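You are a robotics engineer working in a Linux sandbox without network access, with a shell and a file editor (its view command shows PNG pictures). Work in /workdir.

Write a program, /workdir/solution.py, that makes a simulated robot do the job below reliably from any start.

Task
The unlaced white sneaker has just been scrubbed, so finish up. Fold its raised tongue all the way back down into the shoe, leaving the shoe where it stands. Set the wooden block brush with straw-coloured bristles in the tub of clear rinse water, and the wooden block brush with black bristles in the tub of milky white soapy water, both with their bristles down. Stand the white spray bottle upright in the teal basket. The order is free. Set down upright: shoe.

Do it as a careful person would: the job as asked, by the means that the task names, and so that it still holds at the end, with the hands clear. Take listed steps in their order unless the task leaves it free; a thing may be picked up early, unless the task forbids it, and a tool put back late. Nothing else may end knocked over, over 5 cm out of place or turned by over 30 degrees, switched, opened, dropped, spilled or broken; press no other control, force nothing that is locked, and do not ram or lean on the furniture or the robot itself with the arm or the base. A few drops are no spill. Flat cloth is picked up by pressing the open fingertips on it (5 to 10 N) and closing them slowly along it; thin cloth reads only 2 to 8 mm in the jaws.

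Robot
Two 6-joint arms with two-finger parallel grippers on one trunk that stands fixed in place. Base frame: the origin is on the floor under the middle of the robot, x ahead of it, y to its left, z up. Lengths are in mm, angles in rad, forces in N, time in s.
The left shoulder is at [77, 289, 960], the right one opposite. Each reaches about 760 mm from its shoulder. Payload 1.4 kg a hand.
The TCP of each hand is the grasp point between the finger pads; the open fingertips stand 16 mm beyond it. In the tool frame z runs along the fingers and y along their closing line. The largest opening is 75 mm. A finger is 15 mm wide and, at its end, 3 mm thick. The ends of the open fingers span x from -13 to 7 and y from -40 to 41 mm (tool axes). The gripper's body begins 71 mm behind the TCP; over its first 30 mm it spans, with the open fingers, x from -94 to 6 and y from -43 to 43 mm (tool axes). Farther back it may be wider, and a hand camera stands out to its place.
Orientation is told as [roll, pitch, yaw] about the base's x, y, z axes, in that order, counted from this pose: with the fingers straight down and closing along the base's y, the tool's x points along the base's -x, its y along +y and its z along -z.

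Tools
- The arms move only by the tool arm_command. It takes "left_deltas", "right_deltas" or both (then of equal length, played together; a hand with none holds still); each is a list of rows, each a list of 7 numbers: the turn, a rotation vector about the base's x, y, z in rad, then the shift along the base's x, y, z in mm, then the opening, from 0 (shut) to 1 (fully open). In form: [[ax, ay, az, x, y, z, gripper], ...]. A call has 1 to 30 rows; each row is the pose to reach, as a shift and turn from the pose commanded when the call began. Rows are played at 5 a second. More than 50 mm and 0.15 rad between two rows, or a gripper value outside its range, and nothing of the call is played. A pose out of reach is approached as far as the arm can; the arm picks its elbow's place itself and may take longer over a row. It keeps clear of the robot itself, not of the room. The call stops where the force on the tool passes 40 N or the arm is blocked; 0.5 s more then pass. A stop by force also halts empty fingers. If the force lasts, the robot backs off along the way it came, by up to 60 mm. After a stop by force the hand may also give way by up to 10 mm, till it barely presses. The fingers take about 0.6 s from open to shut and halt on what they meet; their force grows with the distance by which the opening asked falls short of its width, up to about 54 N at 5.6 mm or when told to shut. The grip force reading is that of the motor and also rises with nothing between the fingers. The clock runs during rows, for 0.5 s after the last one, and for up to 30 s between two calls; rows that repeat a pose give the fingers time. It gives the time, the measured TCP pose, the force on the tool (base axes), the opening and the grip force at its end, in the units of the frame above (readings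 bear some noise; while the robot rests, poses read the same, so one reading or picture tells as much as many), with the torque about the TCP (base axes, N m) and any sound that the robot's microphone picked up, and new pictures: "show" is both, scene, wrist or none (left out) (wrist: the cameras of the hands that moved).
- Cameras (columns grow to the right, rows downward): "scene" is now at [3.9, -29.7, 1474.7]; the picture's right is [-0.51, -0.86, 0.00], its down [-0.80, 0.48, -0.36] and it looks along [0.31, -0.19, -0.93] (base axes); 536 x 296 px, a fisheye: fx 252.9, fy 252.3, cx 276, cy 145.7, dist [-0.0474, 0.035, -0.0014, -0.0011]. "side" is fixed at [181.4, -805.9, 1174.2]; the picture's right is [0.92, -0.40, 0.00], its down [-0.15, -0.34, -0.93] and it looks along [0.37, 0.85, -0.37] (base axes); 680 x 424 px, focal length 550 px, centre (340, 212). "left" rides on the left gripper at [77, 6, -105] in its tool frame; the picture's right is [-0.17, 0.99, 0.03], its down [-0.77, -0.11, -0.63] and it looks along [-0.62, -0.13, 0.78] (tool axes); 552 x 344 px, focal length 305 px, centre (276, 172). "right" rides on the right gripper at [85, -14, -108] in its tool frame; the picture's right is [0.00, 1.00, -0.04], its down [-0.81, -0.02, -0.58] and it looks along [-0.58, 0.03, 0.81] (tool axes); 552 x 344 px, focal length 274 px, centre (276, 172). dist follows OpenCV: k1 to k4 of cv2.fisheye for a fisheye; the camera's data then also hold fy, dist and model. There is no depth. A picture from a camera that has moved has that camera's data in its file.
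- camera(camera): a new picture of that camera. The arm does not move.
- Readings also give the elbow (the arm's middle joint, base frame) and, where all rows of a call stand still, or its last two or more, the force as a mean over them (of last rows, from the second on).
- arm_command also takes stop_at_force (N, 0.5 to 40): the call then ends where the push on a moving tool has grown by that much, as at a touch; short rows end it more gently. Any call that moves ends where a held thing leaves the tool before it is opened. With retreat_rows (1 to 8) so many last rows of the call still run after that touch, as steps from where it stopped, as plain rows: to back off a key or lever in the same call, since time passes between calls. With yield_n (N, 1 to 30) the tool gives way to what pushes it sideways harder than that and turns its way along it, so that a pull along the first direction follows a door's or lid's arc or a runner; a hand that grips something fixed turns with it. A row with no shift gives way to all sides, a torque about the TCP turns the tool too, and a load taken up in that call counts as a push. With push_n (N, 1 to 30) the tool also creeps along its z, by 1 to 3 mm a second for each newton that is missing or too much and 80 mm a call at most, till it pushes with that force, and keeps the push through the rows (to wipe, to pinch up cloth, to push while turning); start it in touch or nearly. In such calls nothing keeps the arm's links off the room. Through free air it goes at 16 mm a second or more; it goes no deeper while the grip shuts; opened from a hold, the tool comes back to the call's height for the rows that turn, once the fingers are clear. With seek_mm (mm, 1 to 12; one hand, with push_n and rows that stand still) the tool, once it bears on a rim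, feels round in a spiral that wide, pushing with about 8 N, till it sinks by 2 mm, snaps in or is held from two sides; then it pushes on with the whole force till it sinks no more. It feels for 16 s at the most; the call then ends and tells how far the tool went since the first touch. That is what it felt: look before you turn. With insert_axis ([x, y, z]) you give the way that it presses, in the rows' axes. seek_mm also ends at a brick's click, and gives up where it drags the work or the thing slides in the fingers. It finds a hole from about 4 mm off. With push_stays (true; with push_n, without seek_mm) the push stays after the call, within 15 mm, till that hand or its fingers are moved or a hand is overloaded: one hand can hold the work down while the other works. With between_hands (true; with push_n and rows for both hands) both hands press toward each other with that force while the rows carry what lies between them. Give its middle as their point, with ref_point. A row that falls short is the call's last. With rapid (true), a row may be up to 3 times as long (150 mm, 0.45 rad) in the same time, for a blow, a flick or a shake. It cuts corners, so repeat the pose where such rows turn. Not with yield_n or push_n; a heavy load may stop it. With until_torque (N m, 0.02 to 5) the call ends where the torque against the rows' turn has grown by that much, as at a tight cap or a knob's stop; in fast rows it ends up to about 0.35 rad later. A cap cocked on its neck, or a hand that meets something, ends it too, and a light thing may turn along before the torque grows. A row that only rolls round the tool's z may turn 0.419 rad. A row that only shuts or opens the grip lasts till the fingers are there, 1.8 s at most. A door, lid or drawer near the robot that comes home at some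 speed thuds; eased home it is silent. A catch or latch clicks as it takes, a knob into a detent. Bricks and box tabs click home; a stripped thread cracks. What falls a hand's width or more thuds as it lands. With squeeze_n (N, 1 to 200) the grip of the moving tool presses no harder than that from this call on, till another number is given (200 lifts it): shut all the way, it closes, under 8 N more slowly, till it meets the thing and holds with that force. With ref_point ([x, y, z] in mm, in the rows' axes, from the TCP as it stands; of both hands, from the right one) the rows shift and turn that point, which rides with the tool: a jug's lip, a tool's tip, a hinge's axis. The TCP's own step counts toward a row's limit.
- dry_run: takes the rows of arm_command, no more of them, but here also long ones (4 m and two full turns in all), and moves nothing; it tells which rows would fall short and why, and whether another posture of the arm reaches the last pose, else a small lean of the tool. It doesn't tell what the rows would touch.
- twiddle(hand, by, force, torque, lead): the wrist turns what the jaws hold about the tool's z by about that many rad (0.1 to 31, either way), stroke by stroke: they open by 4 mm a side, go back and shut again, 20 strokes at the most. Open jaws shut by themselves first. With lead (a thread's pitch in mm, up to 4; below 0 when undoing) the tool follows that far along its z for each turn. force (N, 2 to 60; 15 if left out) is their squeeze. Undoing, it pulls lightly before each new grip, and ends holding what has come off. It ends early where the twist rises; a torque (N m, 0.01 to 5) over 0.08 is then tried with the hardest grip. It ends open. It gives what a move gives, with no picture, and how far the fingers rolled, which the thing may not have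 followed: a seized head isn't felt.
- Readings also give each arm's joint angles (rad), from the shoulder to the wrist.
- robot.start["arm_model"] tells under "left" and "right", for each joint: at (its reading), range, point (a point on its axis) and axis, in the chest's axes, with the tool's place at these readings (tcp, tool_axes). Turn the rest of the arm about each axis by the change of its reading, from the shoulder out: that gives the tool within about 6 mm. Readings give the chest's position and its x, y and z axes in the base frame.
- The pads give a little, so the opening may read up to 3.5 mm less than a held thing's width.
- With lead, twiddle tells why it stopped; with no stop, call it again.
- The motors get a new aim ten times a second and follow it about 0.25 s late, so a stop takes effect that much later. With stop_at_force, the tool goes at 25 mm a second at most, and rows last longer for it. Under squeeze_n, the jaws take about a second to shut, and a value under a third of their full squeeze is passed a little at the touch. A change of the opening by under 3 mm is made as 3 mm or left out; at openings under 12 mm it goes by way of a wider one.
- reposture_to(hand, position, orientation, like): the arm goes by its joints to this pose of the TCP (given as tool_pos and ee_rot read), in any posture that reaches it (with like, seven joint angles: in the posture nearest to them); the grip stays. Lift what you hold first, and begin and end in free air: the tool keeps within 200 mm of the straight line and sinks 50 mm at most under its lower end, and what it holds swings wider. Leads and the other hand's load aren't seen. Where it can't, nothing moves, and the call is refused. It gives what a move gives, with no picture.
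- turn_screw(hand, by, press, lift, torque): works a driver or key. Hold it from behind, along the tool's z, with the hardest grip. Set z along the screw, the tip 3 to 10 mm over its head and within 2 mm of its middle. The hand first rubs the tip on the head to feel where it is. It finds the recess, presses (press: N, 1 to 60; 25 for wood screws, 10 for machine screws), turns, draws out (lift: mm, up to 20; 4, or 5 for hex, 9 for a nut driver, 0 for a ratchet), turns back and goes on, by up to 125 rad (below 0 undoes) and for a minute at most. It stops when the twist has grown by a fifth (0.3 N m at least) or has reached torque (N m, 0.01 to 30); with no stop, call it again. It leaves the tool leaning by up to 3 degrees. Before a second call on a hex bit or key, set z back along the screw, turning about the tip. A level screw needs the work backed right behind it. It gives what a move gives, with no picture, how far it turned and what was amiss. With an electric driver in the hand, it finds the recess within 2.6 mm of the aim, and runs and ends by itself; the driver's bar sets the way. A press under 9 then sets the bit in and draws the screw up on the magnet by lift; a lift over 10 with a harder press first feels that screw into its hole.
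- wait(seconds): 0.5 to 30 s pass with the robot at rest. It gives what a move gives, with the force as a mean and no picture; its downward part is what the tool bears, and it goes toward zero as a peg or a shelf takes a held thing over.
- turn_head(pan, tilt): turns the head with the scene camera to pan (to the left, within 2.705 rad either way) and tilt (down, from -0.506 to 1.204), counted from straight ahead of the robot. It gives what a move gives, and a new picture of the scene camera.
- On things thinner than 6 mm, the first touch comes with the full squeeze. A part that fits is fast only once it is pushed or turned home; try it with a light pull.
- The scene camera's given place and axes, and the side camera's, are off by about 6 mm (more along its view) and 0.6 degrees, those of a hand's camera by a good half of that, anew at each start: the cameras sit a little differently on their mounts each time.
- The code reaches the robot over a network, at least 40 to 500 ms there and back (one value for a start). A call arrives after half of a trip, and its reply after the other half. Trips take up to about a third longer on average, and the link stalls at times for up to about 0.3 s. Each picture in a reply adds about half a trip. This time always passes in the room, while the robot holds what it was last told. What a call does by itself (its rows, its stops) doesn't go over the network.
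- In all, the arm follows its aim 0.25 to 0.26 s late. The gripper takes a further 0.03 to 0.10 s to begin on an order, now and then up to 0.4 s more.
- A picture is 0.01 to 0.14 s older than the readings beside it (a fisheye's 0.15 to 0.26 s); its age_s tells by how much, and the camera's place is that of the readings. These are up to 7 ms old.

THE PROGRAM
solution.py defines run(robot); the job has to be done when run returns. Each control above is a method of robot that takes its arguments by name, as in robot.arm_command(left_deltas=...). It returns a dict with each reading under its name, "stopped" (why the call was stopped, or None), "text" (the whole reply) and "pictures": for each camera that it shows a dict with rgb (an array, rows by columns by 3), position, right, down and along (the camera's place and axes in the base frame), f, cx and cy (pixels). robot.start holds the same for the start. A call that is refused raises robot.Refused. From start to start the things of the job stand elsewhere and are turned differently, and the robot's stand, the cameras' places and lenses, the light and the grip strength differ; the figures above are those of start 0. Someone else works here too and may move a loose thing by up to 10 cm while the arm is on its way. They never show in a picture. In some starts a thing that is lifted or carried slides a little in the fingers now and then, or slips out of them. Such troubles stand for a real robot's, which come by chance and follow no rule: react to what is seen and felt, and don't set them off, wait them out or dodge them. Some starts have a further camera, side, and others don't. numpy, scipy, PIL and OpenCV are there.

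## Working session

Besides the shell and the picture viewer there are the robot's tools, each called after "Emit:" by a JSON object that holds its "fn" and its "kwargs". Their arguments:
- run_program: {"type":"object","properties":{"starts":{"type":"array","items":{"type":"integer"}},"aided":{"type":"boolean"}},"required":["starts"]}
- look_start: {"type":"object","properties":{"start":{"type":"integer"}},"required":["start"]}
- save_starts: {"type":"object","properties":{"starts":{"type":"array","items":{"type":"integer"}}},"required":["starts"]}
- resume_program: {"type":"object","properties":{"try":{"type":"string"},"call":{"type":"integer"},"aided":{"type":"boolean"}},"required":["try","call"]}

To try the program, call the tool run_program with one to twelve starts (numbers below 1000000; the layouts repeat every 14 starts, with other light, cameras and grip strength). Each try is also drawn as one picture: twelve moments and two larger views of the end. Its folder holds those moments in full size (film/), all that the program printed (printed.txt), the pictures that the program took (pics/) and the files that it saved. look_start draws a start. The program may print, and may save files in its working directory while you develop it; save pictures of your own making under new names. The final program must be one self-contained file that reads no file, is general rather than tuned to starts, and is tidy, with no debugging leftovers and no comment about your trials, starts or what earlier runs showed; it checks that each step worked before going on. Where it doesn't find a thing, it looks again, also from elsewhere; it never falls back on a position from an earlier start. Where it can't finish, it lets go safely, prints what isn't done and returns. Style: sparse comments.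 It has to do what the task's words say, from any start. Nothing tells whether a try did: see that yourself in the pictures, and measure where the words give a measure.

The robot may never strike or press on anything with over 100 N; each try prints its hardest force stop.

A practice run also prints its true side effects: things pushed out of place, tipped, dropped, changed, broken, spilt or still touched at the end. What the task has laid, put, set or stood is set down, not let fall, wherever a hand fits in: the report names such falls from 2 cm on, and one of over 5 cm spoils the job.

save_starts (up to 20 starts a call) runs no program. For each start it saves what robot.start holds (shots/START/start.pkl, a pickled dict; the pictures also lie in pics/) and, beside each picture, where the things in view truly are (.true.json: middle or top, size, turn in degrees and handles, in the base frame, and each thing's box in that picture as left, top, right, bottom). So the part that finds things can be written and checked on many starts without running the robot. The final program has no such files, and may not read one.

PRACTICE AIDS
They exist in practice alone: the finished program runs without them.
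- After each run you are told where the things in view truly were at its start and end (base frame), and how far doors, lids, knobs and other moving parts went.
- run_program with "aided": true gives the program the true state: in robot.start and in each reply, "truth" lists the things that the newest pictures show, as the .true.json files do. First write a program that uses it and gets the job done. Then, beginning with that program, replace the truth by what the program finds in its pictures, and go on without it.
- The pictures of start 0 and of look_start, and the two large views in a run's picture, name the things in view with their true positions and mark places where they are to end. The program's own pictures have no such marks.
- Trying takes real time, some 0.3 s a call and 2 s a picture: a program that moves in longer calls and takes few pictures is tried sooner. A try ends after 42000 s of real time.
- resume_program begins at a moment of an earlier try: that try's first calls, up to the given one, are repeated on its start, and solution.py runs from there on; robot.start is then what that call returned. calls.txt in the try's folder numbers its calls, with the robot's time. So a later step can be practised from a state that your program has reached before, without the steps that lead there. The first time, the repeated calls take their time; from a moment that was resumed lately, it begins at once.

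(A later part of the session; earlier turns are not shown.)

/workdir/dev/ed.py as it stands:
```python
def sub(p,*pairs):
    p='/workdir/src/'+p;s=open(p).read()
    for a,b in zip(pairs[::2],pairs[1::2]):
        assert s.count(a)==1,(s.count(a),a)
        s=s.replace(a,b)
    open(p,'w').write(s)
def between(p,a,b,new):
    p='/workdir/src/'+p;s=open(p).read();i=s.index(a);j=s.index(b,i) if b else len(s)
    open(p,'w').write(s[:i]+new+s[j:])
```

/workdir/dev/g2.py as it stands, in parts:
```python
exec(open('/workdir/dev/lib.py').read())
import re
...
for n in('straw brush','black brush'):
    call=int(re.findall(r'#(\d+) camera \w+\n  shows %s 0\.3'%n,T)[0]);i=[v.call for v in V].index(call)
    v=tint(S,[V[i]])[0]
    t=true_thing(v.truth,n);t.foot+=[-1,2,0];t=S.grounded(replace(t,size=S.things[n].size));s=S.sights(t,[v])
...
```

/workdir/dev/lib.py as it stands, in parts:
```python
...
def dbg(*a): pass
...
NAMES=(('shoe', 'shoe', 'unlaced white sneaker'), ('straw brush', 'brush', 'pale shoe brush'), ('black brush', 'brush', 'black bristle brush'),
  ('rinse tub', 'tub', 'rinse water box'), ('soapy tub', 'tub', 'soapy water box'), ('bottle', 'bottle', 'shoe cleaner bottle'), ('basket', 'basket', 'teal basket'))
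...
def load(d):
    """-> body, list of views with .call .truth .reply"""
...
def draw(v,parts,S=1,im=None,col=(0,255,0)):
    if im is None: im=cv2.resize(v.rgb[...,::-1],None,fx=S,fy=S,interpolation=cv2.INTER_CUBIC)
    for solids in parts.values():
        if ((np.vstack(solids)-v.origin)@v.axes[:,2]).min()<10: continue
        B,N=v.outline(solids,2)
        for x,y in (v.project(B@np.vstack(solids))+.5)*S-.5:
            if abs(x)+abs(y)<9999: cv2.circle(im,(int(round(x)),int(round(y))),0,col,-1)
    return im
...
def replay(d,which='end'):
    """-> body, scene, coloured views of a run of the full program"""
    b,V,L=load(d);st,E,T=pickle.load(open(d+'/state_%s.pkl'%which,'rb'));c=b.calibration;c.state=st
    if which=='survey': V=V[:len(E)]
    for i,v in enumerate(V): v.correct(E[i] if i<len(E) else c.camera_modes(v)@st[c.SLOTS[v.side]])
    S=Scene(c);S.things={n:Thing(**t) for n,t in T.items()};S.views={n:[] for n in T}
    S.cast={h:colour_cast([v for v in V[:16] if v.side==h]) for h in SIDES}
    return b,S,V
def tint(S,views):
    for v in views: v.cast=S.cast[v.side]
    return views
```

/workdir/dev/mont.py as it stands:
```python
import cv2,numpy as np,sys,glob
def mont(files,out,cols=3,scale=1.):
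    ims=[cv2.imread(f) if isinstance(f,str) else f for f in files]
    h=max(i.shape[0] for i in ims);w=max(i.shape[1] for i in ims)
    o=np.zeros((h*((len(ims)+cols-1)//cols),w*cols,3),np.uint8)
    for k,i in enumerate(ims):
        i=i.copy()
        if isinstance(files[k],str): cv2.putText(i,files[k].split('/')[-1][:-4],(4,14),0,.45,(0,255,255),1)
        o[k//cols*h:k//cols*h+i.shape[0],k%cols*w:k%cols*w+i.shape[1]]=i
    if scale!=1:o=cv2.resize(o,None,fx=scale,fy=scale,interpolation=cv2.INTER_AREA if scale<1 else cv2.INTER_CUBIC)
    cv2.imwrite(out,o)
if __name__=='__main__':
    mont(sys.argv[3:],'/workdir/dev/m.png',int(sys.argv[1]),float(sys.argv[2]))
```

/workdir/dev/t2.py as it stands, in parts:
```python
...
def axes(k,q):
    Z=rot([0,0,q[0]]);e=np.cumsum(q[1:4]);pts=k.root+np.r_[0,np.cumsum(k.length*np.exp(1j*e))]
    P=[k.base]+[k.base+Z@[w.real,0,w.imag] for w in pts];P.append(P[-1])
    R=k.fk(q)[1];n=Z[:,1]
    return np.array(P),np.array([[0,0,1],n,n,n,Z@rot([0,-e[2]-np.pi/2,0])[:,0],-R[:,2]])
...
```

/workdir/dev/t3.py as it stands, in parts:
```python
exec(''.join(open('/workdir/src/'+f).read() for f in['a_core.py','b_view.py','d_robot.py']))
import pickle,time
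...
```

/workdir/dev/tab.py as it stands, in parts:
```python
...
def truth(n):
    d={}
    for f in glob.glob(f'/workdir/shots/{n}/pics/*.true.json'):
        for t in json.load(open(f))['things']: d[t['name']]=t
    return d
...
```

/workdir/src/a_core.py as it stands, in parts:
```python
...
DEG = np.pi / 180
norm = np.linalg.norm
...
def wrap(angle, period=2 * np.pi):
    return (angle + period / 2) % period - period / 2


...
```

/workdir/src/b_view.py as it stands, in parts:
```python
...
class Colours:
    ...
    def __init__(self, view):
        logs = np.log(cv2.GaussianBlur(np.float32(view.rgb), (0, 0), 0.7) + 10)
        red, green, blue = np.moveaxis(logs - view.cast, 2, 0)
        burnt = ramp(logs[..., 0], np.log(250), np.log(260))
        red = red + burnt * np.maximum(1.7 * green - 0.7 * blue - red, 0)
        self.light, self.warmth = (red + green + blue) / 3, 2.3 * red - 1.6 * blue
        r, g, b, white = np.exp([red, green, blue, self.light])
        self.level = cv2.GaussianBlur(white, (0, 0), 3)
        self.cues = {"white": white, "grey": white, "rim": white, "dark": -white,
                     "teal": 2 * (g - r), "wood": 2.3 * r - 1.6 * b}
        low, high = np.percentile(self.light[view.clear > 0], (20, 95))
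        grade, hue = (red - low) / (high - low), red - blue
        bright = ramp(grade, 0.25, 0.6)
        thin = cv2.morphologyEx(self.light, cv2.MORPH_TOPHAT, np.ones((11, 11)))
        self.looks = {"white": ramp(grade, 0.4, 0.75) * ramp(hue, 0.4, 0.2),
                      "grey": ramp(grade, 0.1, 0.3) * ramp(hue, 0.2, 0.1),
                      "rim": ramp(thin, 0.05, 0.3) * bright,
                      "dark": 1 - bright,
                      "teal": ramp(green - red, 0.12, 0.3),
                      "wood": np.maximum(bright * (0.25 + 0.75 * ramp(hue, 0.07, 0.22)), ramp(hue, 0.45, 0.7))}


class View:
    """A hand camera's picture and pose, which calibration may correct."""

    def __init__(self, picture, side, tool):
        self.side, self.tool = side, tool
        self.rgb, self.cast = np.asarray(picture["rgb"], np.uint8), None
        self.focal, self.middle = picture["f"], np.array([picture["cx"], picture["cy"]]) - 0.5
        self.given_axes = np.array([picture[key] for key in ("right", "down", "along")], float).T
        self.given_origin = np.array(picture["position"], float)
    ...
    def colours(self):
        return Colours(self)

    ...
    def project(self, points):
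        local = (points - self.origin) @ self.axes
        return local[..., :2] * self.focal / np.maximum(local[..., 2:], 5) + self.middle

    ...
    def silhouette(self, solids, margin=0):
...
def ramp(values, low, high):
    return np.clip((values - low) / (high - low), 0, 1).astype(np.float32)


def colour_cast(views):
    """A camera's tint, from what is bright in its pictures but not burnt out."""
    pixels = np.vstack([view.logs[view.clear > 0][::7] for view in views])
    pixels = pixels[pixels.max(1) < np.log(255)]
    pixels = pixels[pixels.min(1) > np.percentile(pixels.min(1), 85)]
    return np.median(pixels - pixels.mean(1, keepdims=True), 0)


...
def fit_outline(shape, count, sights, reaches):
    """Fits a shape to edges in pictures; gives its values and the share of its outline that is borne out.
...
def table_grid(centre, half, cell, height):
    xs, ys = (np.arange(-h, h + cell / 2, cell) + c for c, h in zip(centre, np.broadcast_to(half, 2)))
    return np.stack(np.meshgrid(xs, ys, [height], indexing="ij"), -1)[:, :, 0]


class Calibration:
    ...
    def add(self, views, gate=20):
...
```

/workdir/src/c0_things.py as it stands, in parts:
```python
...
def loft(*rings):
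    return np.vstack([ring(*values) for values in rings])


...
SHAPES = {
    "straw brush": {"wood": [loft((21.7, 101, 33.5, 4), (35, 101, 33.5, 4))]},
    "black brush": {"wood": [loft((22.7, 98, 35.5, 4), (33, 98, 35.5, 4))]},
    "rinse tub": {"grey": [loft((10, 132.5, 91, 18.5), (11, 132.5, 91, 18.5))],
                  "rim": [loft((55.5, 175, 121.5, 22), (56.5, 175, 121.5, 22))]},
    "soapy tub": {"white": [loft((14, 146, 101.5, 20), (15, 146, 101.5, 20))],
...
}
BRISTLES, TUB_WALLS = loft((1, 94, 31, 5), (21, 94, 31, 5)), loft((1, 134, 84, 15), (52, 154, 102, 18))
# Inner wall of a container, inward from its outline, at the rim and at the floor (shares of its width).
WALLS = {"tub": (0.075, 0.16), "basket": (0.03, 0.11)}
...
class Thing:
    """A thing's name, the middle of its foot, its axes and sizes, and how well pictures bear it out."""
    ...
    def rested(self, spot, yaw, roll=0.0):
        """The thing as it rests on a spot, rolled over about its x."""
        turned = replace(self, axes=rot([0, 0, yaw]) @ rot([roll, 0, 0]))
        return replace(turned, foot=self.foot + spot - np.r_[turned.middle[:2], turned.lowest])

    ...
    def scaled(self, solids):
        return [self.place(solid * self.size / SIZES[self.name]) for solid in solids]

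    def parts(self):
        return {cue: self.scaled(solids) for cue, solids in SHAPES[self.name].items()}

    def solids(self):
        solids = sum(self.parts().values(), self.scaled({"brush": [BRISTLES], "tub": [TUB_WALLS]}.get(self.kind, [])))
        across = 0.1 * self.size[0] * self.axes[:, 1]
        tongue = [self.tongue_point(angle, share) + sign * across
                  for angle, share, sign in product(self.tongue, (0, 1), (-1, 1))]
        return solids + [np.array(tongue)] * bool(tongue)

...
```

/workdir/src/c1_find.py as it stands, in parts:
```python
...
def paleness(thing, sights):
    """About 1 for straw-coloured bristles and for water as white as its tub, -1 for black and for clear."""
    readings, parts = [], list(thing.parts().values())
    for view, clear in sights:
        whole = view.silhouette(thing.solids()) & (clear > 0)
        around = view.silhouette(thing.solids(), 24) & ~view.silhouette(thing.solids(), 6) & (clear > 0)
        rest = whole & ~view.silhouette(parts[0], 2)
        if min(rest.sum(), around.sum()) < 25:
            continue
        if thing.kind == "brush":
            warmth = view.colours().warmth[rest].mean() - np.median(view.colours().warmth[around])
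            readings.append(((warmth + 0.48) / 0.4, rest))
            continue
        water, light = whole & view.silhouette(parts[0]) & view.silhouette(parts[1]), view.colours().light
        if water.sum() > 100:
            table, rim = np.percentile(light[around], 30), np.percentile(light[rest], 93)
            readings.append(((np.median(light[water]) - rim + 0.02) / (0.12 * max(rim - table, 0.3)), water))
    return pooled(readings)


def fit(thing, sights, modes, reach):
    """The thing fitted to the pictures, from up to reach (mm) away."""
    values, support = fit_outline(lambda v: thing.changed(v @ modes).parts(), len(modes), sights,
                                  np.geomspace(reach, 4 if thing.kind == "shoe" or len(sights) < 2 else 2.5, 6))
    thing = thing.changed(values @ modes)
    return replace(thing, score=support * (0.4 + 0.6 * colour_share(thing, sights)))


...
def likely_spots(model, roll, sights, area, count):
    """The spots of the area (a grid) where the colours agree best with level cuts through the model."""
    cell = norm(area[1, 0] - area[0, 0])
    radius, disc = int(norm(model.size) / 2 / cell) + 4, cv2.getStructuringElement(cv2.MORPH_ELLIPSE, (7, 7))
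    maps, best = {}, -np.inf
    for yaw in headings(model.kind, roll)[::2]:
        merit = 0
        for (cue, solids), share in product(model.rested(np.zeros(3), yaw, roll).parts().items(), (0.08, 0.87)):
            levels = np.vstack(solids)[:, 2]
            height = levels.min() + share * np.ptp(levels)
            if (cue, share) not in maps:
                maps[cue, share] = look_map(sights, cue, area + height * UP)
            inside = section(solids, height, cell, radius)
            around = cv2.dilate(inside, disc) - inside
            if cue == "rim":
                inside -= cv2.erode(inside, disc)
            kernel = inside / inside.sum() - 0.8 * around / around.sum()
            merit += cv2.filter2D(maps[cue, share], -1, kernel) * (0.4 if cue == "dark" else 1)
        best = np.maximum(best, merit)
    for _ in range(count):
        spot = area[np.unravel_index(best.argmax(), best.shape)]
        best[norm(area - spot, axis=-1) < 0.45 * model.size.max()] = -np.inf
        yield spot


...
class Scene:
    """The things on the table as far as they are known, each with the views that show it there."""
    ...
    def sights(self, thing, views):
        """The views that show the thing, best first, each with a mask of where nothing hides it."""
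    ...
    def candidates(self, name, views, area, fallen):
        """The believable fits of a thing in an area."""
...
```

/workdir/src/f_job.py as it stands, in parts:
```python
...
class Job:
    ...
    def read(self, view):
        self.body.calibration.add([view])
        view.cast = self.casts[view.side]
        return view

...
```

```bash
cd /workdir && grep -v "^   #\|^  shows\|^  load\|^  rest\|tongue" runs/011_start0/dbg.txt | sed -n '15,200p' | grep -v "^AT basket\|^AT shoe\|AT.*tub" | cut -c1-135; cat dev/track.py
```

```text
AT bottle 0.59 [503.6  72.5 786. ] -1.63 roll 0 table 706.3 [-3.4 -5.5 -0.7  0.  -0.9 -1.1 -2. ]
grip bottle basket 65.57 left 0.61 27.87 25.38 86.80 44.67
AT bottle 0.58 [503.6  72.7 785.8] -2.37 roll 0 table 707.7 [-3.4 -5.3 -0.8  0.  -0.7 -1.  -1.8]
SABOTAGE bottle 0.33 [499.1  76.8 840.8]
MISHAP sabotage
  fits bottle 0.00 0.15@368,23 0.13@431,66 0.06@354,-86 0.10@335,128 0.10@360,-3
  fits bottle 0.52 0.11@434,39 0.10@393,30 0.13@373,37 0.07@354,-110 0.17@661,89
  fits bottle 1.05 0.31@383,49 0.13@338,16 0.10@341,-55 0.08@347,-121 0.10@601,-111
  fits bottle 1.57 0.43@421,62 0.55@385,39 0.13@347,-90 0.19@468,94 0.07@359,97
AT bottle 0.55 [385.8  39.4 731.1] -56.55 roll 88 table 706.5 [  52.3   32.4 -124.4   -0.    -0.7   -1.    -1.8]
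grip bottle basket -inf
grip bottle None -inf
MISHAP no hand can take the bottle
AT straw brush 0.91 [ 412.2 -290.1  722.9] 56.88 roll 0 table 706.2 [-5.8 -4.1  2.2 -0.1  0.3  0.5  0.6]
grip straw brush rinse tub 43.91 right [0.5 0. ] 34.00 81.56 129.61 21.95
MISHAP the straw brush is not where it was
  fits straw brush 0.00 0.92@406,-225 0.28@301,-475 0.23@311,-442
  fits straw brush 1.57 0.54@421,-232 0.56@406,-221 0.42@417,-239 0.13@338,-431
  fits straw brush 3.14 0.27@419,-218 0.26@419,-218 0.32@415,-226 0.20@579,-287 0.09@336,-451
AT straw brush 0.92 [ 406.4 -225.4  722.3] 57.09 roll 0 table 706.2 [-4.6 -3.4  1.6 -0.9  0.3  0.5  0.6]
grip straw brush rinse tub 43.87 right [0.5 0. ] 34.00 92.52 132.83 21.90
AT straw brush 0.90 [ 406.3 -225.3  722.6] 57.22 roll 0 table 706.2 [-4.7 -3.3  1.8 -0.8 -0.5  0.2  0.3]
SABOTAGE straw brush 59.57
MISHAP sabotage
  fits straw brush 0.00 0.62@461,-270 0.46@379,-65 0.77@378,-69
  fits straw brush 1.57 0.64@464,-269 0.75@379,-67 0.63@474,-285
  fits straw brush 3.14 0.44@469,-269 0.72@381,-54 0.47@469,-269 0.62@391,-57 0.48@466,-271
AT straw brush 0.77 [379.  -69.5 721.6] 160.94 roll 0 table 706.2 [-92.  196.5   2.8 -51.1  -0.5   0.2   0.3]
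grip straw brush rinse tub -inf
grip straw brush None -inf
MISHAP no hand can take the straw brush
  fits black brush 0.00 0.42@464,-269 0.44@463,-270 0.13@313,170 0.13@313,170 0.12@312,-208
  fits black brush 1.57 0.27@458,-266 0.13@312,168 0.24@475,-278 0.14@346,-236 0.10@312,132
  fits black brush 3.14 0.19@342,169 0.27@473,-267 0.25@481,-262 0.14@319,-229 0.19@342,169
AT black brush 0.44 [ 463.7 -270.4  721.7] 31.72 roll 0 table 706.0 [  80.7 -203.4    1.    49.7   -0.2    0.2   -0.3]
grip black brush soapy tub 46.46 right [0.6 0. ] 34.00 41.80 137.60 25.19
AT black brush 0.59 [ 461.7 -272.8  720.8] 31.65 roll 0 table 706.0 [  78.7 -205.8    0.    49.7   -1.    -0.1   -0.6]
SABOTAGE black brush 63.10
MISHAP sabotage
  fits black brush 0.00 0.37@492,-314 0.37@492,-314 0.38@495,-313 0.37@492,-314 0.25@495,-308
  fits black brush 1.57 0.52@499,-316 0.52@499,-316 0.52@499,-316 0.52@499,-316 0.43@484,-302
  fits black brush 3.14 0.37@499,-315 0.37@499,-315 0.41@505,-314 0.37@499,-315 0.18@548,-294
AT black brush 0.52 [ 499.2 -316.3  721.5] -153.55 roll 88 table 705.9 [ 123.  -262.9  -13.9   44.5   -1.    -0.1   -0.6]
grip black brush None -inf
MISHAP no hand can take the black brush
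AT bottle 0.65 [385.7  39.6 732.2] -57.23 roll 86 table 706.0 [  53.1   32.1 -121.     0.    -0.5   -0.7   -0.7]
grip bottle basket 27.65 left 1.31 27.47 11.72 53.03 20.83
AT bottle 0.60 [386.2  39.2 731.6] -56.71 roll 87 table 706.1 [  53.2   32.2 -122.     0.    -0.5   -0.8   -0.7]
  fits bottle 0.00 0.12@626,138 0.44@680,152 0.10@838,65 0.09@881,182 0.05@785,220
  fits bottle 0.52 0.15@678,176 0.11@607,140 0.03@797,195 0.16@634,336 0.07@880,190
  fits bottle 1.05 0.13@692,132 0.17@880,188 0.12@623,173 0.08@614,317 0.13@664,67
  fits bottle 1.57 0.09@642,125 0.16@863,182 0.08@626,141 0.05@881,216 0.08@858,36
AT bottle 0.44 [680.9 152.4 786.8] 2.47 roll 0 table 705.9 [-1.1 -6.6 -3.2 -0.  -0.5 -0.8 -0.7]
AT straw brush 0.93 [379.1 -70.4 722.2] 161.39 roll 0 table 706.1 [-126.9  237.6    1.1  -45.6   -1.9   -0.2   -0.2]
grip straw brush rinse tub 44.05 right [0.5 0. ] 34.00 47.53 152.16 22.08
AT straw brush 0.86 [379.1 -70.7 722.8] 161.41 roll 0 table 706.3 [-126.9  237.3    1.7  -45.6   -2.5   -0.3   -0.3]
AT straw brush 0.65 [ 635.6 -308.2  726. ] 158.55 roll 0 table 706.3 [129.6  -0.2   4.9 -48.4  -2.5  -0.3  -0.3]
AT black brush 0.67 [ 499.  -316.3  722.1] -153.49 roll 87 table 706.3 [-131.2  -28.9  -16.    47.5   -0.4    0.    -0.4]
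grip black brush None -inf
MISHAP no hand can take the black brush
cpu 122.99
import pickle,sys
L=pickle.load(open(sys.argv[1]+'/log.pkl','rb'))
last={}
for i,(n,kw,r) in enumerate(L):
    for t in r.get('truth') or []:
        if any(k in t['name'] for k in sys.argv[2:]) and 'tilt' in t:
            s=str([t[k] for k in('centre','yaw','tilt','foot_top_z')])
            if last.get(t['name'])!=s: print(i,t['name'],s);last[t['name']]=s
```

View /workdir/runs/011_start0/film.png

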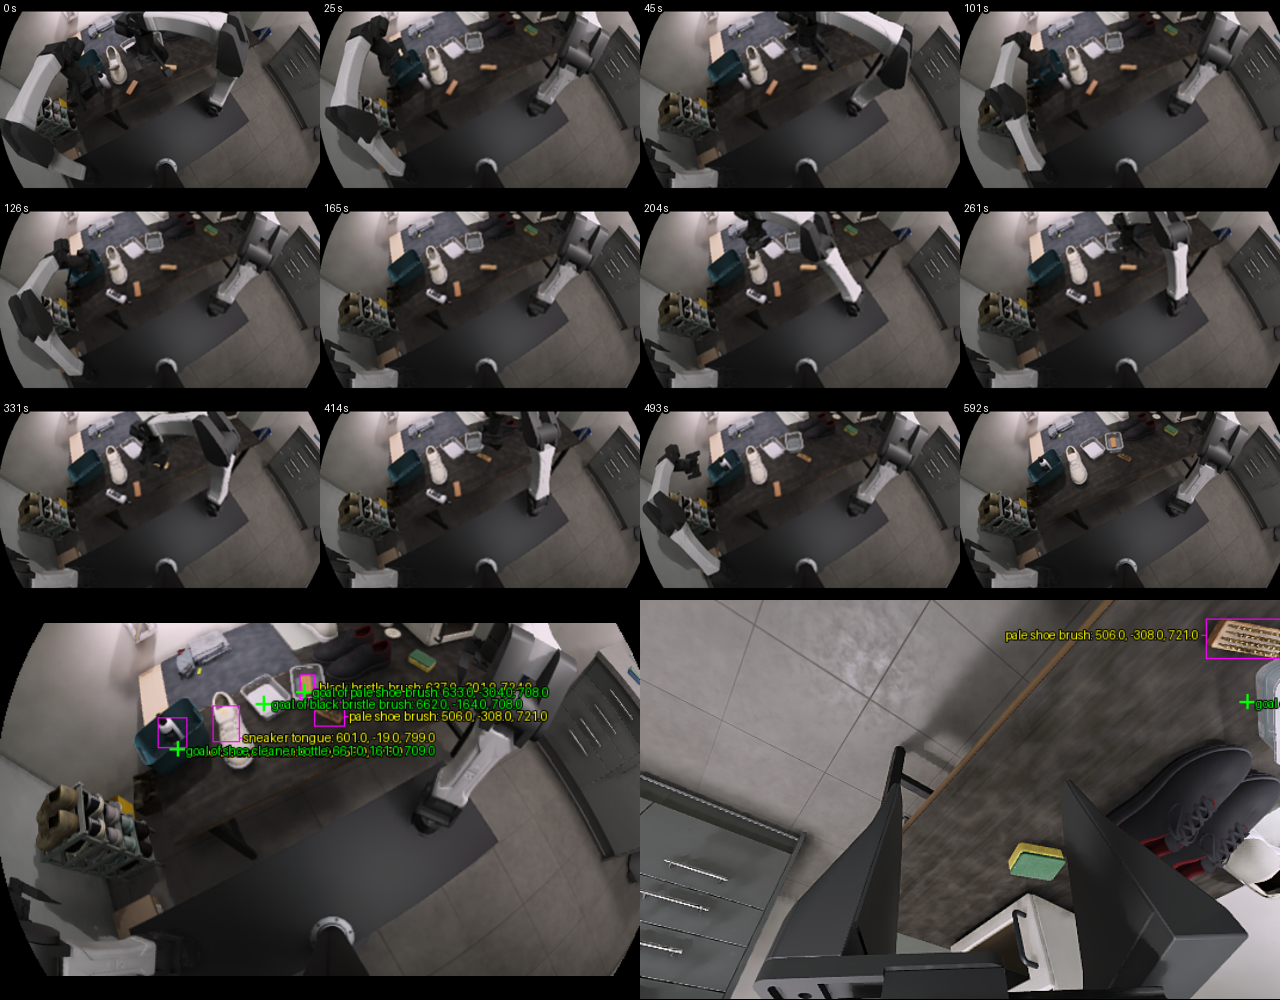

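```bash
cd /workdir && export OMP_NUM_THREADS=1 OPENBLAS_NUM_THREADS=1 && for d in runs/011*; do echo $d; python3 dev/track.py $d brush | awk '{print}' | python3 -c "
import sys,re
for l in sys.stdin:
    v=eval(l[l.index('['):])
    if v[2]>40: print(l.strip())" | head -24; done
cat > dev/h1.py <<'E'
# collects sets of four views (a renewed search) with the true state
exec(open('/workdir/dev/lib.py').read())
import re
out=pickle.load(open('dev/sets.pkl','rb')) if os.path.exists('dev/sets.pkl') else {}
for d in sys.argv[1:]:
    b,S,V=replay(d);T=open(d+'/dbg.txt').read();things=pickle.load(open(d+'/state_survey.pkl','rb'))[2];calls=[v.call for v in V]
    for call,n in re.findall(r'#(\d+) camera \w+\n  fits (\w+ brush|bottle) 0.00',T):
        i=calls.index(int(call));vs=tint(S,V[i-3:i+1])
        if len({v.side for v in V[i-15:i+1]})==2 and all(v.side=='right' for v in V[i-7:i+1]) and all(v.side=='left' for v in V[i-15:i-7]) and vs[0].tool[0][2]>1010: continue
        out[d[5:],int(call)]=(n,[vars(v) for v in vs],things,S.table)
pickle.dump(out,open('dev/sets.pkl','wb'));print(len(out))
E
python3 dev/h1.py runs/009* runs/010* runs/011*
cat >> dev/lib.py <<'E'
def sets():
    for key,(n,vs,things,table) in pickle.load(open('/workdir/dev/sets.pkl','rb')).items():
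        V=[]
        for x in vs: v=View.__new__(View);v.__dict__.update(x);V.append(v)
        S=Scene(SimpleNamespace(table=table));S.things={m:Thing(**t) for m,t in things.items()};S.views={m:[] for m in things}
        yield key,n,S,V,{m:V[-1].truth[k] for m,_,k in NAMES}
E
cat > dev/h2.py <<'E'
exec(open('/workdir/dev/lib.py').read())
ims=[];seen=set()
for key,n,S,V,T in sets():
    for m in('straw brush','black brush'):
        t=T[m];c=np.array(t['centre']);x,y=V[1].project(c)
        if t['tilt']>40 and abs(x-276)<200 and abs(y-150)<150 and (k:=(m,*np.round(c/30),round(t['tilt']/30))) not in seen:
            seen.add(k);print(key,m,t['tilt'],c)
            for v in V:
                x,y=v.project(c);ims.append(cv2.resize(cv2.getRectSubPix(v.rgb[...,::-1].copy(),(130,130),(x,y)),(195,195),interpolation=cv2.INTER_CUBIC))
mont(ims,'dev/m.png',8)
E
python3 dev/h2.py
```

```text
runs/011_start0
125 pale shoe brush [[420.0, -228.0, 803.0], -123.0, 59, [781.0, 825.0]]
126 pale shoe brush [[471.0, -266.0, 719.0], -148.0, 85, [703.0, 736.0]]
158 pale shoe brush [[472.0, -267.0, 720.0], -148.0, 89, [705.0, 735.0]]
160 pale shoe brush [[506.0, -308.0, 721.0], -153.0, 180, [705.0, 737.0]]
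190 blue paint brush [[1107.0, 123.0, 962.0], -93.0, 53, [896.0, 1029.0]]
runs/011_start2
170 pale shoe brush [[510.0, -263.0, 879.0], -154.0, 49, [852.0, 907.0]]
171 pale shoe brush [[544.0, -311.0, 798.0], -130.0, 85, [778.0, 818.0]]
193 pale shoe brush [[546.0, -312.0, 798.0], -130.0, 89, [780.0, 817.0]]
194 pale shoe brush [[704.0, -299.0, 904.0], -175.0, 90, [885.0, 922.0]]
196 pale shoe brush [[705.0, -299.0, 855.0], -175.0, 90, [836.0, 874.0]]
197 pale shoe brush [[708.0, -297.0, 861.0], -175.0, 90, [842.0, 880.0]]
198 pale shoe brush [[708.0, -297.0, 825.0], -175.0, 90, [806.0, 844.0]]
199 pale shoe brush [[708.0, -297.0, 822.0], -175.0, 90, [803.0, 841.0]]
200 pale shoe brush [[706.0, -297.0, 815.0], -175.0, 90, [797.0, 834.0]]
201 pale shoe brush [[708.0, -297.0, 814.0], -175.0, 90, [796.0, 833.0]]
202 pale shoe brush [[707.0, -297.0, 810.0], -175.0, 90, [791.0, 829.0]]
203 pale shoe brush [[708.0, -297.0, 808.0], -175.0, 90, [789.0, 827.0]]
204 pale shoe brush [[708.0, -297.0, 803.0], -175.0, 90, [784.0, 822.0]]
205 pale shoe brush [[711.0, -297.0, 804.0], -175.0, 90, [784.0, 823.0]]
206 pale shoe brush [[713.0, -297.0, 804.0], -175.0, 90, [784.0, 824.0]]
207 pale shoe brush [[713.0, -295.0, 802.0], -175.0, 85, [782.0, 823.0]]
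225 black bristle brush [[470.0, -199.0, 901.0], 72.0, 51, [873.0, 929.0]]
226 black bristle brush [[549.0, -246.0, 799.0], 25.0, 85, [778.0, 821.0]]
247 black bristle brush [[549.0, -247.0, 800.0], 25.0, 88, [779.0, 821.0]]
248 black bristle brush [[549.0, -235.0, 799.0], 35.0, 85, [778.0, 821.0]]
runs/011_start3
206 pale shoe brush [[331.0, -327.0, 874.0], -22.0, 47, [849.0, 899.0]]
207 pale shoe brush [[347.0, -291.0, 792.0], -7.0, 85, [774.0, 811.0]]
229 pale shoe brush [[347.0, -290.0, 792.0], -7.0, 85, [774.0, 811.0]]
232 pale shoe brush [[346.0, -291.0, 792.0], -7.0, 85, [774.0, 811.0]]
252 pale shoe brush [[347.0, -290.0, 792.0], -6.0, 85, [774.0, 811.0]]
254 pale shoe brush [[347.0, -290.0, 793.0], -6.0, 87, [775.0, 810.0]]
255 pale shoe brush [[347.0, -291.0, 792.0], -6.0, 85, [774.0, 811.0]]
276 pale shoe brush [[347.0, -290.0, 793.0], -6.0, 88, [775.0, 810.0]]
278 pale shoe brush [[347.0, -290.0, 792.0], -6.0, 88, [775.0, 810.0]]
279 pale shoe brush [[347.0, -291.0, 792.0], -6.0, 85, [774.0, 811.0]]
298 pale shoe brush [[347.0, -290.0, 793.0], -6.0, 88, [775.0, 810.0]]
353 black bristle brush [[346.0, -229.0, 871.0], -148.0, 63, [847.0, 895.0]]
354 black bristle brush [[392.0, -317.0, 793.0], -157.0, 180, [776.0, 811.0]]
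31
('011_start0', 140) straw brush 85 [ 471. -266.  719.]
('011_start0', 174) straw brush 180 [ 506. -308.  721.]
('011_start2', 185) straw brush 85 [ 544. -311.  798.]
('011_start2', 240) straw brush 85 [ 713. -295.  802.]
('011_start2', 240) black brush 85 [ 549. -246.  799.]
('011_start3', 221) straw brush 85 [ 347. -291.  792.]
('011_start3', 368) black brush 180 [ 392. -317.  793.]
```

View /workdir/dev/m.png

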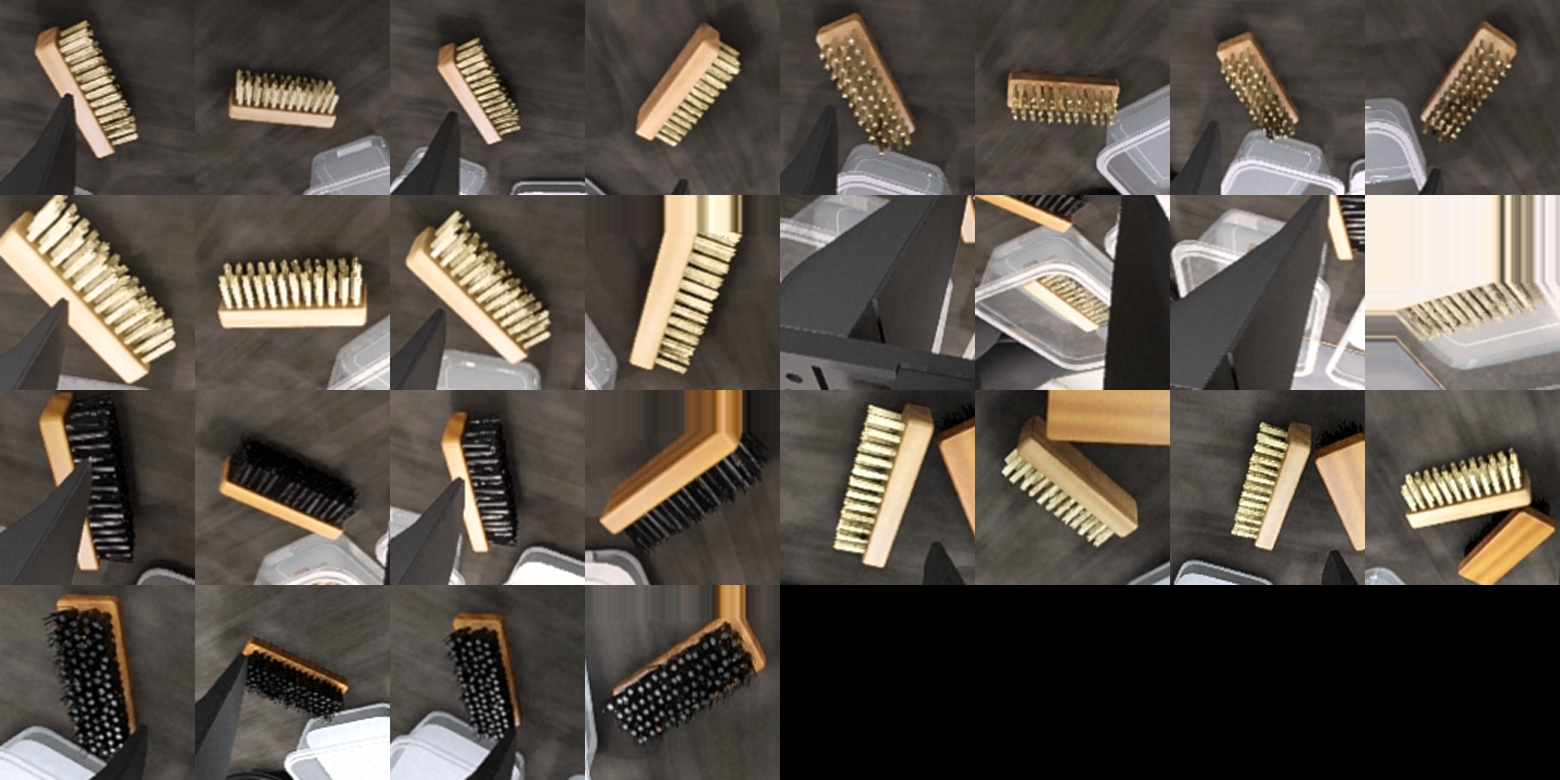

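```bash
cd /workdir && export OMP_NUM_THREADS=1 OPENBLAS_NUM_THREADS=1 && cat > dev/h2.py <<'E'
exec(open('/workdir/dev/lib.py').read())
ims=[];seen=set()
disc=lambda n:cv2.getStructuringElement(cv2.MORPH_ELLIPSE,(n,n))
for key,n,S,V,T in sets():
    for m in('straw brush','black brush'):
        t=T[m];c=np.array(t['centre']);x,y=V[1].project(c)
        if t['tilt']>40 and abs(x-276)<200 and abs(y-150)<150 and (k:=(m,*np.round(c/30),round(t['tilt']/30))) not in seen:
            seen.add(k)
            for v in V:
                C=v.colours();x,y=v.project(c)
                r=cv2.morphologyEx(C.light,cv2.MORPH_CLOSE,disc(7))-cv2.morphologyEx(C.light,cv2.MORPH_OPEN,disc(7))
                r=np.maximum(r,np.percentile(C.light[v.clear>0],20)-C.light)
                r=cv2.morphologyEx(cv2.morphologyEx(r,cv2.MORPH_CLOSE,disc(5)),cv2.MORPH_OPEN,disc(11))
                w=cv2.morphologyEx(C.looks['wood'],cv2.MORPH_OPEN,disc(7))*ramp(r,.45,.2)
                im=np.uint8(np.dstack([ramp(r,.2,.7)*v.clear,ramp(r,.2,.7)*v.clear,w])*255)
                ims.append(cv2.resize(cv2.getRectSubPix(im,(130,130),(x,y)),(160,160),interpolation=cv2.INTER_CUBIC))
mont(ims,'dev/m.png',8)
E
python3 dev/h2.py
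```

```text
(no output)
```

View /workdir/dev/m.png

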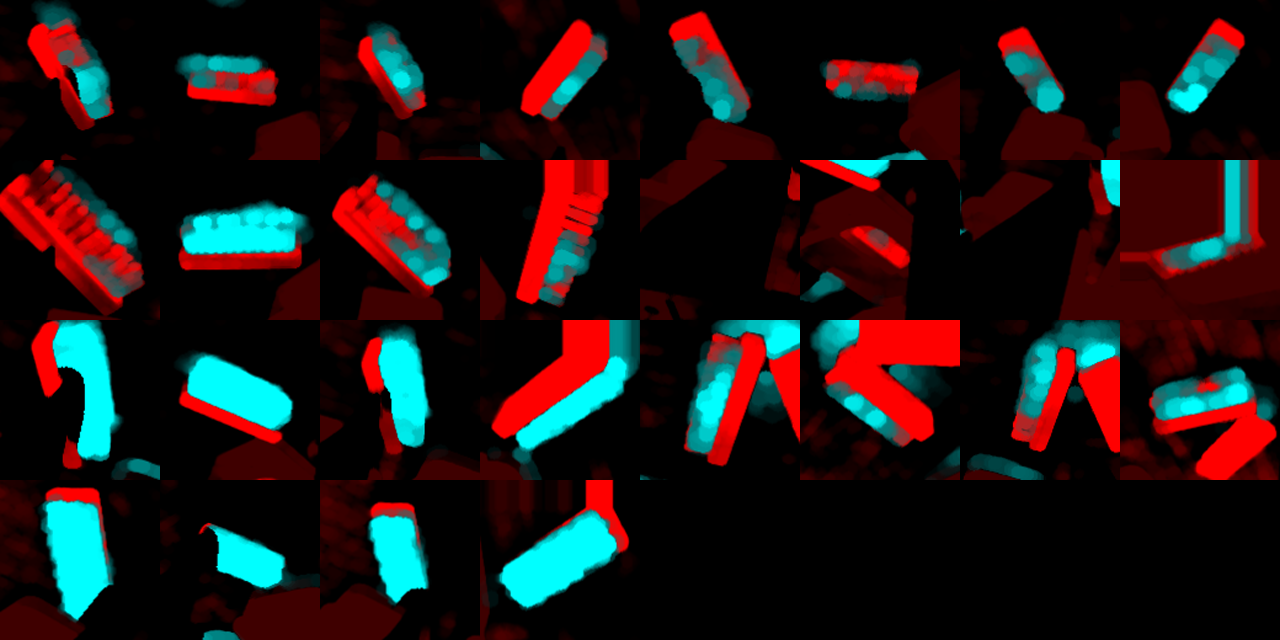

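```bash
cd /workdir && export OMP_NUM_THREADS=1 OPENBLAS_NUM_THREADS=1 && python3 - <<'E'
exec(open('/workdir/dev/ed.py').read())
between('b_view.py','        self.cues = {"white"','class View:','''        low, high = np.percentile(self.light[view.clear > 0], (20, 95))
        ripple = closed(blue, 7) - opened(blue, 7)
        ripple = np.maximum(ripple - np.median(ripple), low - self.light - 0.2)
        rough = ramp(opened(closed(ripple, 5), 11), 0.1, 0.4)
        self.cues = {"white": white, "grey": white, "rim": white, "dark": -white, "teal": 2 * (g - r),
                     "wood": (2.3 * r - 1.6 * b) * (1 - 0.6 * rough), "bristle": self.level * rough}
        grade, hue = (red - low) / (high - low), red - blue
        bright = ramp(grade, 0.25, 0.6)
        warm = np.maximum(bright * (0.25 + 0.75 * ramp(hue, 0.07, 0.22)), ramp(hue, 0.45, 0.7))
        self.looks = {"white": ramp(grade, 0.4, 0.75) * ramp(hue, 0.4, 0.2),
                      "grey": ramp(grade, 0.1, 0.3) * ramp(hue, 0.2, 0.1),
                      "rim": ramp(self.light - opened(self.light, 13), 0.05, 0.3) * bright,
                      "dark": 1 - bright, "teal": ramp(green - red, 0.12, 0.3),
                      "wood": warm * (1 - rough), "bristle": rough}


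''')
sub('b_view.py','def colour_cast(','''def disc(size):
    return cv2.getStructuringElement(cv2.MORPH_ELLIPSE, (size, size))


def opened(image, size):
    return cv2.morphologyEx(image, cv2.MORPH_OPEN, disc(size))


def closed(image, size):
    return -opened(-image, size)


def colour_cast(''')
sub('c0_things.py','''        return {cue: self.scaled(solids) for cue, solids in SHAPES[self.name].items()}
''','''        parts = dict(SHAPES[self.name])
        if self.kind == "brush" and self.axes[2, 2] < 0.7:
            parts = {**(parts if self.axes[2, 2] > -0.7 else {}), "bristle": HIDDEN["brush"]}
        return {cue: self.scaled(solids) for cue, solids in parts.items()}
''','''        solids = sum(self.parts().values(), self.scaled({"brush": [BRISTLES], "tub": [TUB_WALLS]}.get(self.kind, [])))
''','''        solids = self.scaled(sum(SHAPES[self.name].values(), HIDDEN.get(self.kind, [])))
''','''BRISTLES, TUB_WALLS = loft((1, 94, 31, 5), (21, 94, 31, 5)), loft((1, 134, 84, 15), (52, 154, 102, 18))
''','''# Bristles and tub walls, which hardly show while the thing is upright.
HIDDEN = {"brush": [loft((1, 94, 31, 5), (21, 90, 29, 5))], "tub": [loft((1, 134, 84, 15), (52, 154, 102, 18))]}
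''')
sub('c1_find.py','''    radius, disc = int(norm(model.size) / 2 / cell) + 4, cv2.getStructuringElement(cv2.MORPH_ELLIPSE, (7, 7))
    maps, best = {}, -np.inf''','''    radius, maps, best = int(norm(model.size) / 2 / cell) + 4, {}, -np.inf''','cv2.dilate(inside, disc)','cv2.dilate(inside, disc(7))','cv2.erode(inside, disc)','cv2.erode(inside, disc(7))',
'''    readings, parts = [], list(thing.parts().values())''','''    readings, parts = [], list(thing.parts().values())''',
'''        rest = whole & ~view.silhouette(parts[0], 2)''','''        rest = whole & (view.silhouette(parts[-1]) if thing.fallen else ~view.silhouette(parts[0], 2))''',
'''4 if thing.kind == "shoe" or len(sights) < 2 else 2.5, 6))''','''4 if rough else 2.5, 6))''',
'''    values, support = fit_outline(''','''    rough = thing.kind == "shoe" or thing.fallen or len(sights) < 2
    values, support = fit_outline(''')
E
cat > dev/h3.py <<'E'
exec(open('/workdir/dev/lib.py').read())
cv2.setNumThreads(1)
def job(i):
    global dbg
    key,n,S,V,T=A[i];t=T[n];c=np.array(t['centre']);log=[];dbg=lambda *a:log.append(a)
    for m in('straw brush','black brush','bottle'):
        if m!=n: S.things[m]=S.things[m].rested(np.r_[T[m]['centre'][:2],S.table],T[m]['yaw']*DEG,np.pi/2*(T[m]['tilt']>50))
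    S.lost.add(n);S.LEAST_SCORE=0
    F=S.candidates(n,V,table_grid(c[:2],130,4,S.table),True);near=[f for f in F if norm(f.middle-c)<50]
    roll=lambda f:np.arccos(f.axes[2,2])/DEG
    if not near: return '%s %s tilt %d NONE'%(key,n,t['tilt']),[]
    b=max(near,key=lambda f:f.score)
    sc=[max([f.score for f in near if abs(roll(f)-r)<(45 if 'brush' in n else 15)],default=0) for r in [0]+S.ROLLS[b.kind]]
    ims=[]
    if t['tilt']>15:
        for v in V:
            x,y=v.project(c);w=260 if 'brush' in n else 400;ims.append(cv2.resize(cv2.getRectSubPix(draw(v,b.parts(),2),(w,w),(2*x,2*y)),(200,200),interpolation=cv2.INTER_AREA))
    return '%s %s tilt %d: %s far %.2f | %s roll %d yaw %d pale %.1f'%(key,n,t['tilt'],' '.join('%.2f'%s for s in sc),max([f.score for f in F if f not in near],default=0),b.middle-c,roll(b),wrap(b.yaw/DEG-t['yaw'],360 if 45<t['tilt']<135 else 180),paleness(b,S.sights(b,V)) if 'brush' in n else 0),ims
A=[];seen=set()
for a in sets():
    t=a[4][a[1]];k=(a[0][0],a[1],*np.round(np.array(t['centre'])/30),round(t['tilt']/30))
    if k not in seen and eval(sys.argv[1]): A.append(a);seen.add(k)
from multiprocessing import Pool
R=Pool(2).map(job,range(len(A)),1);print('\n'.join(r[0] for r in R));ims=sum([r[1] for r in R],[])
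if ims: mont(ims[:48],'dev/m.png',8)
E
python3 dev/h3.py "'brush' in a[1]"
```

```text
('009_start1', 133) straw brush tilt 0: 0.65 0.17 0.00 far 0.25 | [-0.5  3.9 -4.5] roll 0 yaw 0 pale 1.3
('009_start1', 150) black brush tilt 0: 0.93 0.17 0.09 far 0.15 | [-1.6  2.1 -1.5] roll 0 yaw 0 pale -1.0
('009_start1', 183) black brush tilt 6: 0.35 0.12 0.00 far 0.00 | [-1.8  3.9 -4.9] roll 0 yaw 1 pale 0.8
('010_start9', 102) straw brush tilt 0: 1.00 0.21 0.00 far 0.21 | [ 0.3 -0.4  0.6] roll 0 yaw 0 pale 0.6
('011_start0', 115) straw brush tilt 0: 0.91 0.25 0.20 far 0.17 | [-4.7 -3.8  1.3] roll 0 yaw 0 pale 0.4
('011_start0', 140) straw brush tilt 85: 0.46 0.59 0.42 far 0.18 | [-6.4 -4.   2. ] roll 88 yaw 179 pale 3.5
('011_start0', 150) black brush tilt 0: 0.81 0.16 0.00 far 0.10 | [-4.1 -4.2  2.4] roll 0 yaw 0 pale 0.2
('011_start2', 185) straw brush tilt 85: 0.49 0.57 0.42 far 0.24 | [-1.1  0.   0.9] roll 90 yaw 179 pale 3.0
('011_start2', 240) black brush tilt 85: 0.24 0.45 0.40 far 0.16 | [-1.1 -2.   0.8] roll 84 yaw 0 pale 0.0
('011_start2', 288) straw brush tilt 85: 0.32 0.34 0.12 far 0.27 | [ 0.1 -1.1 -2.1] roll 87 yaw -179 pale 2.4
('011_start3', 221) straw brush tilt 85: 0.40 0.64 0.40 far 0.19 | [-1.8 -0.3  2.1] roll 88 yaw 179 pale 3.5
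('011_start3', 368) black brush tilt 180: 0.00 0.32 0.47 far 0.21 | [ 0.  -1.2  0.1] roll 175 yaw 0 pale -0.0
```

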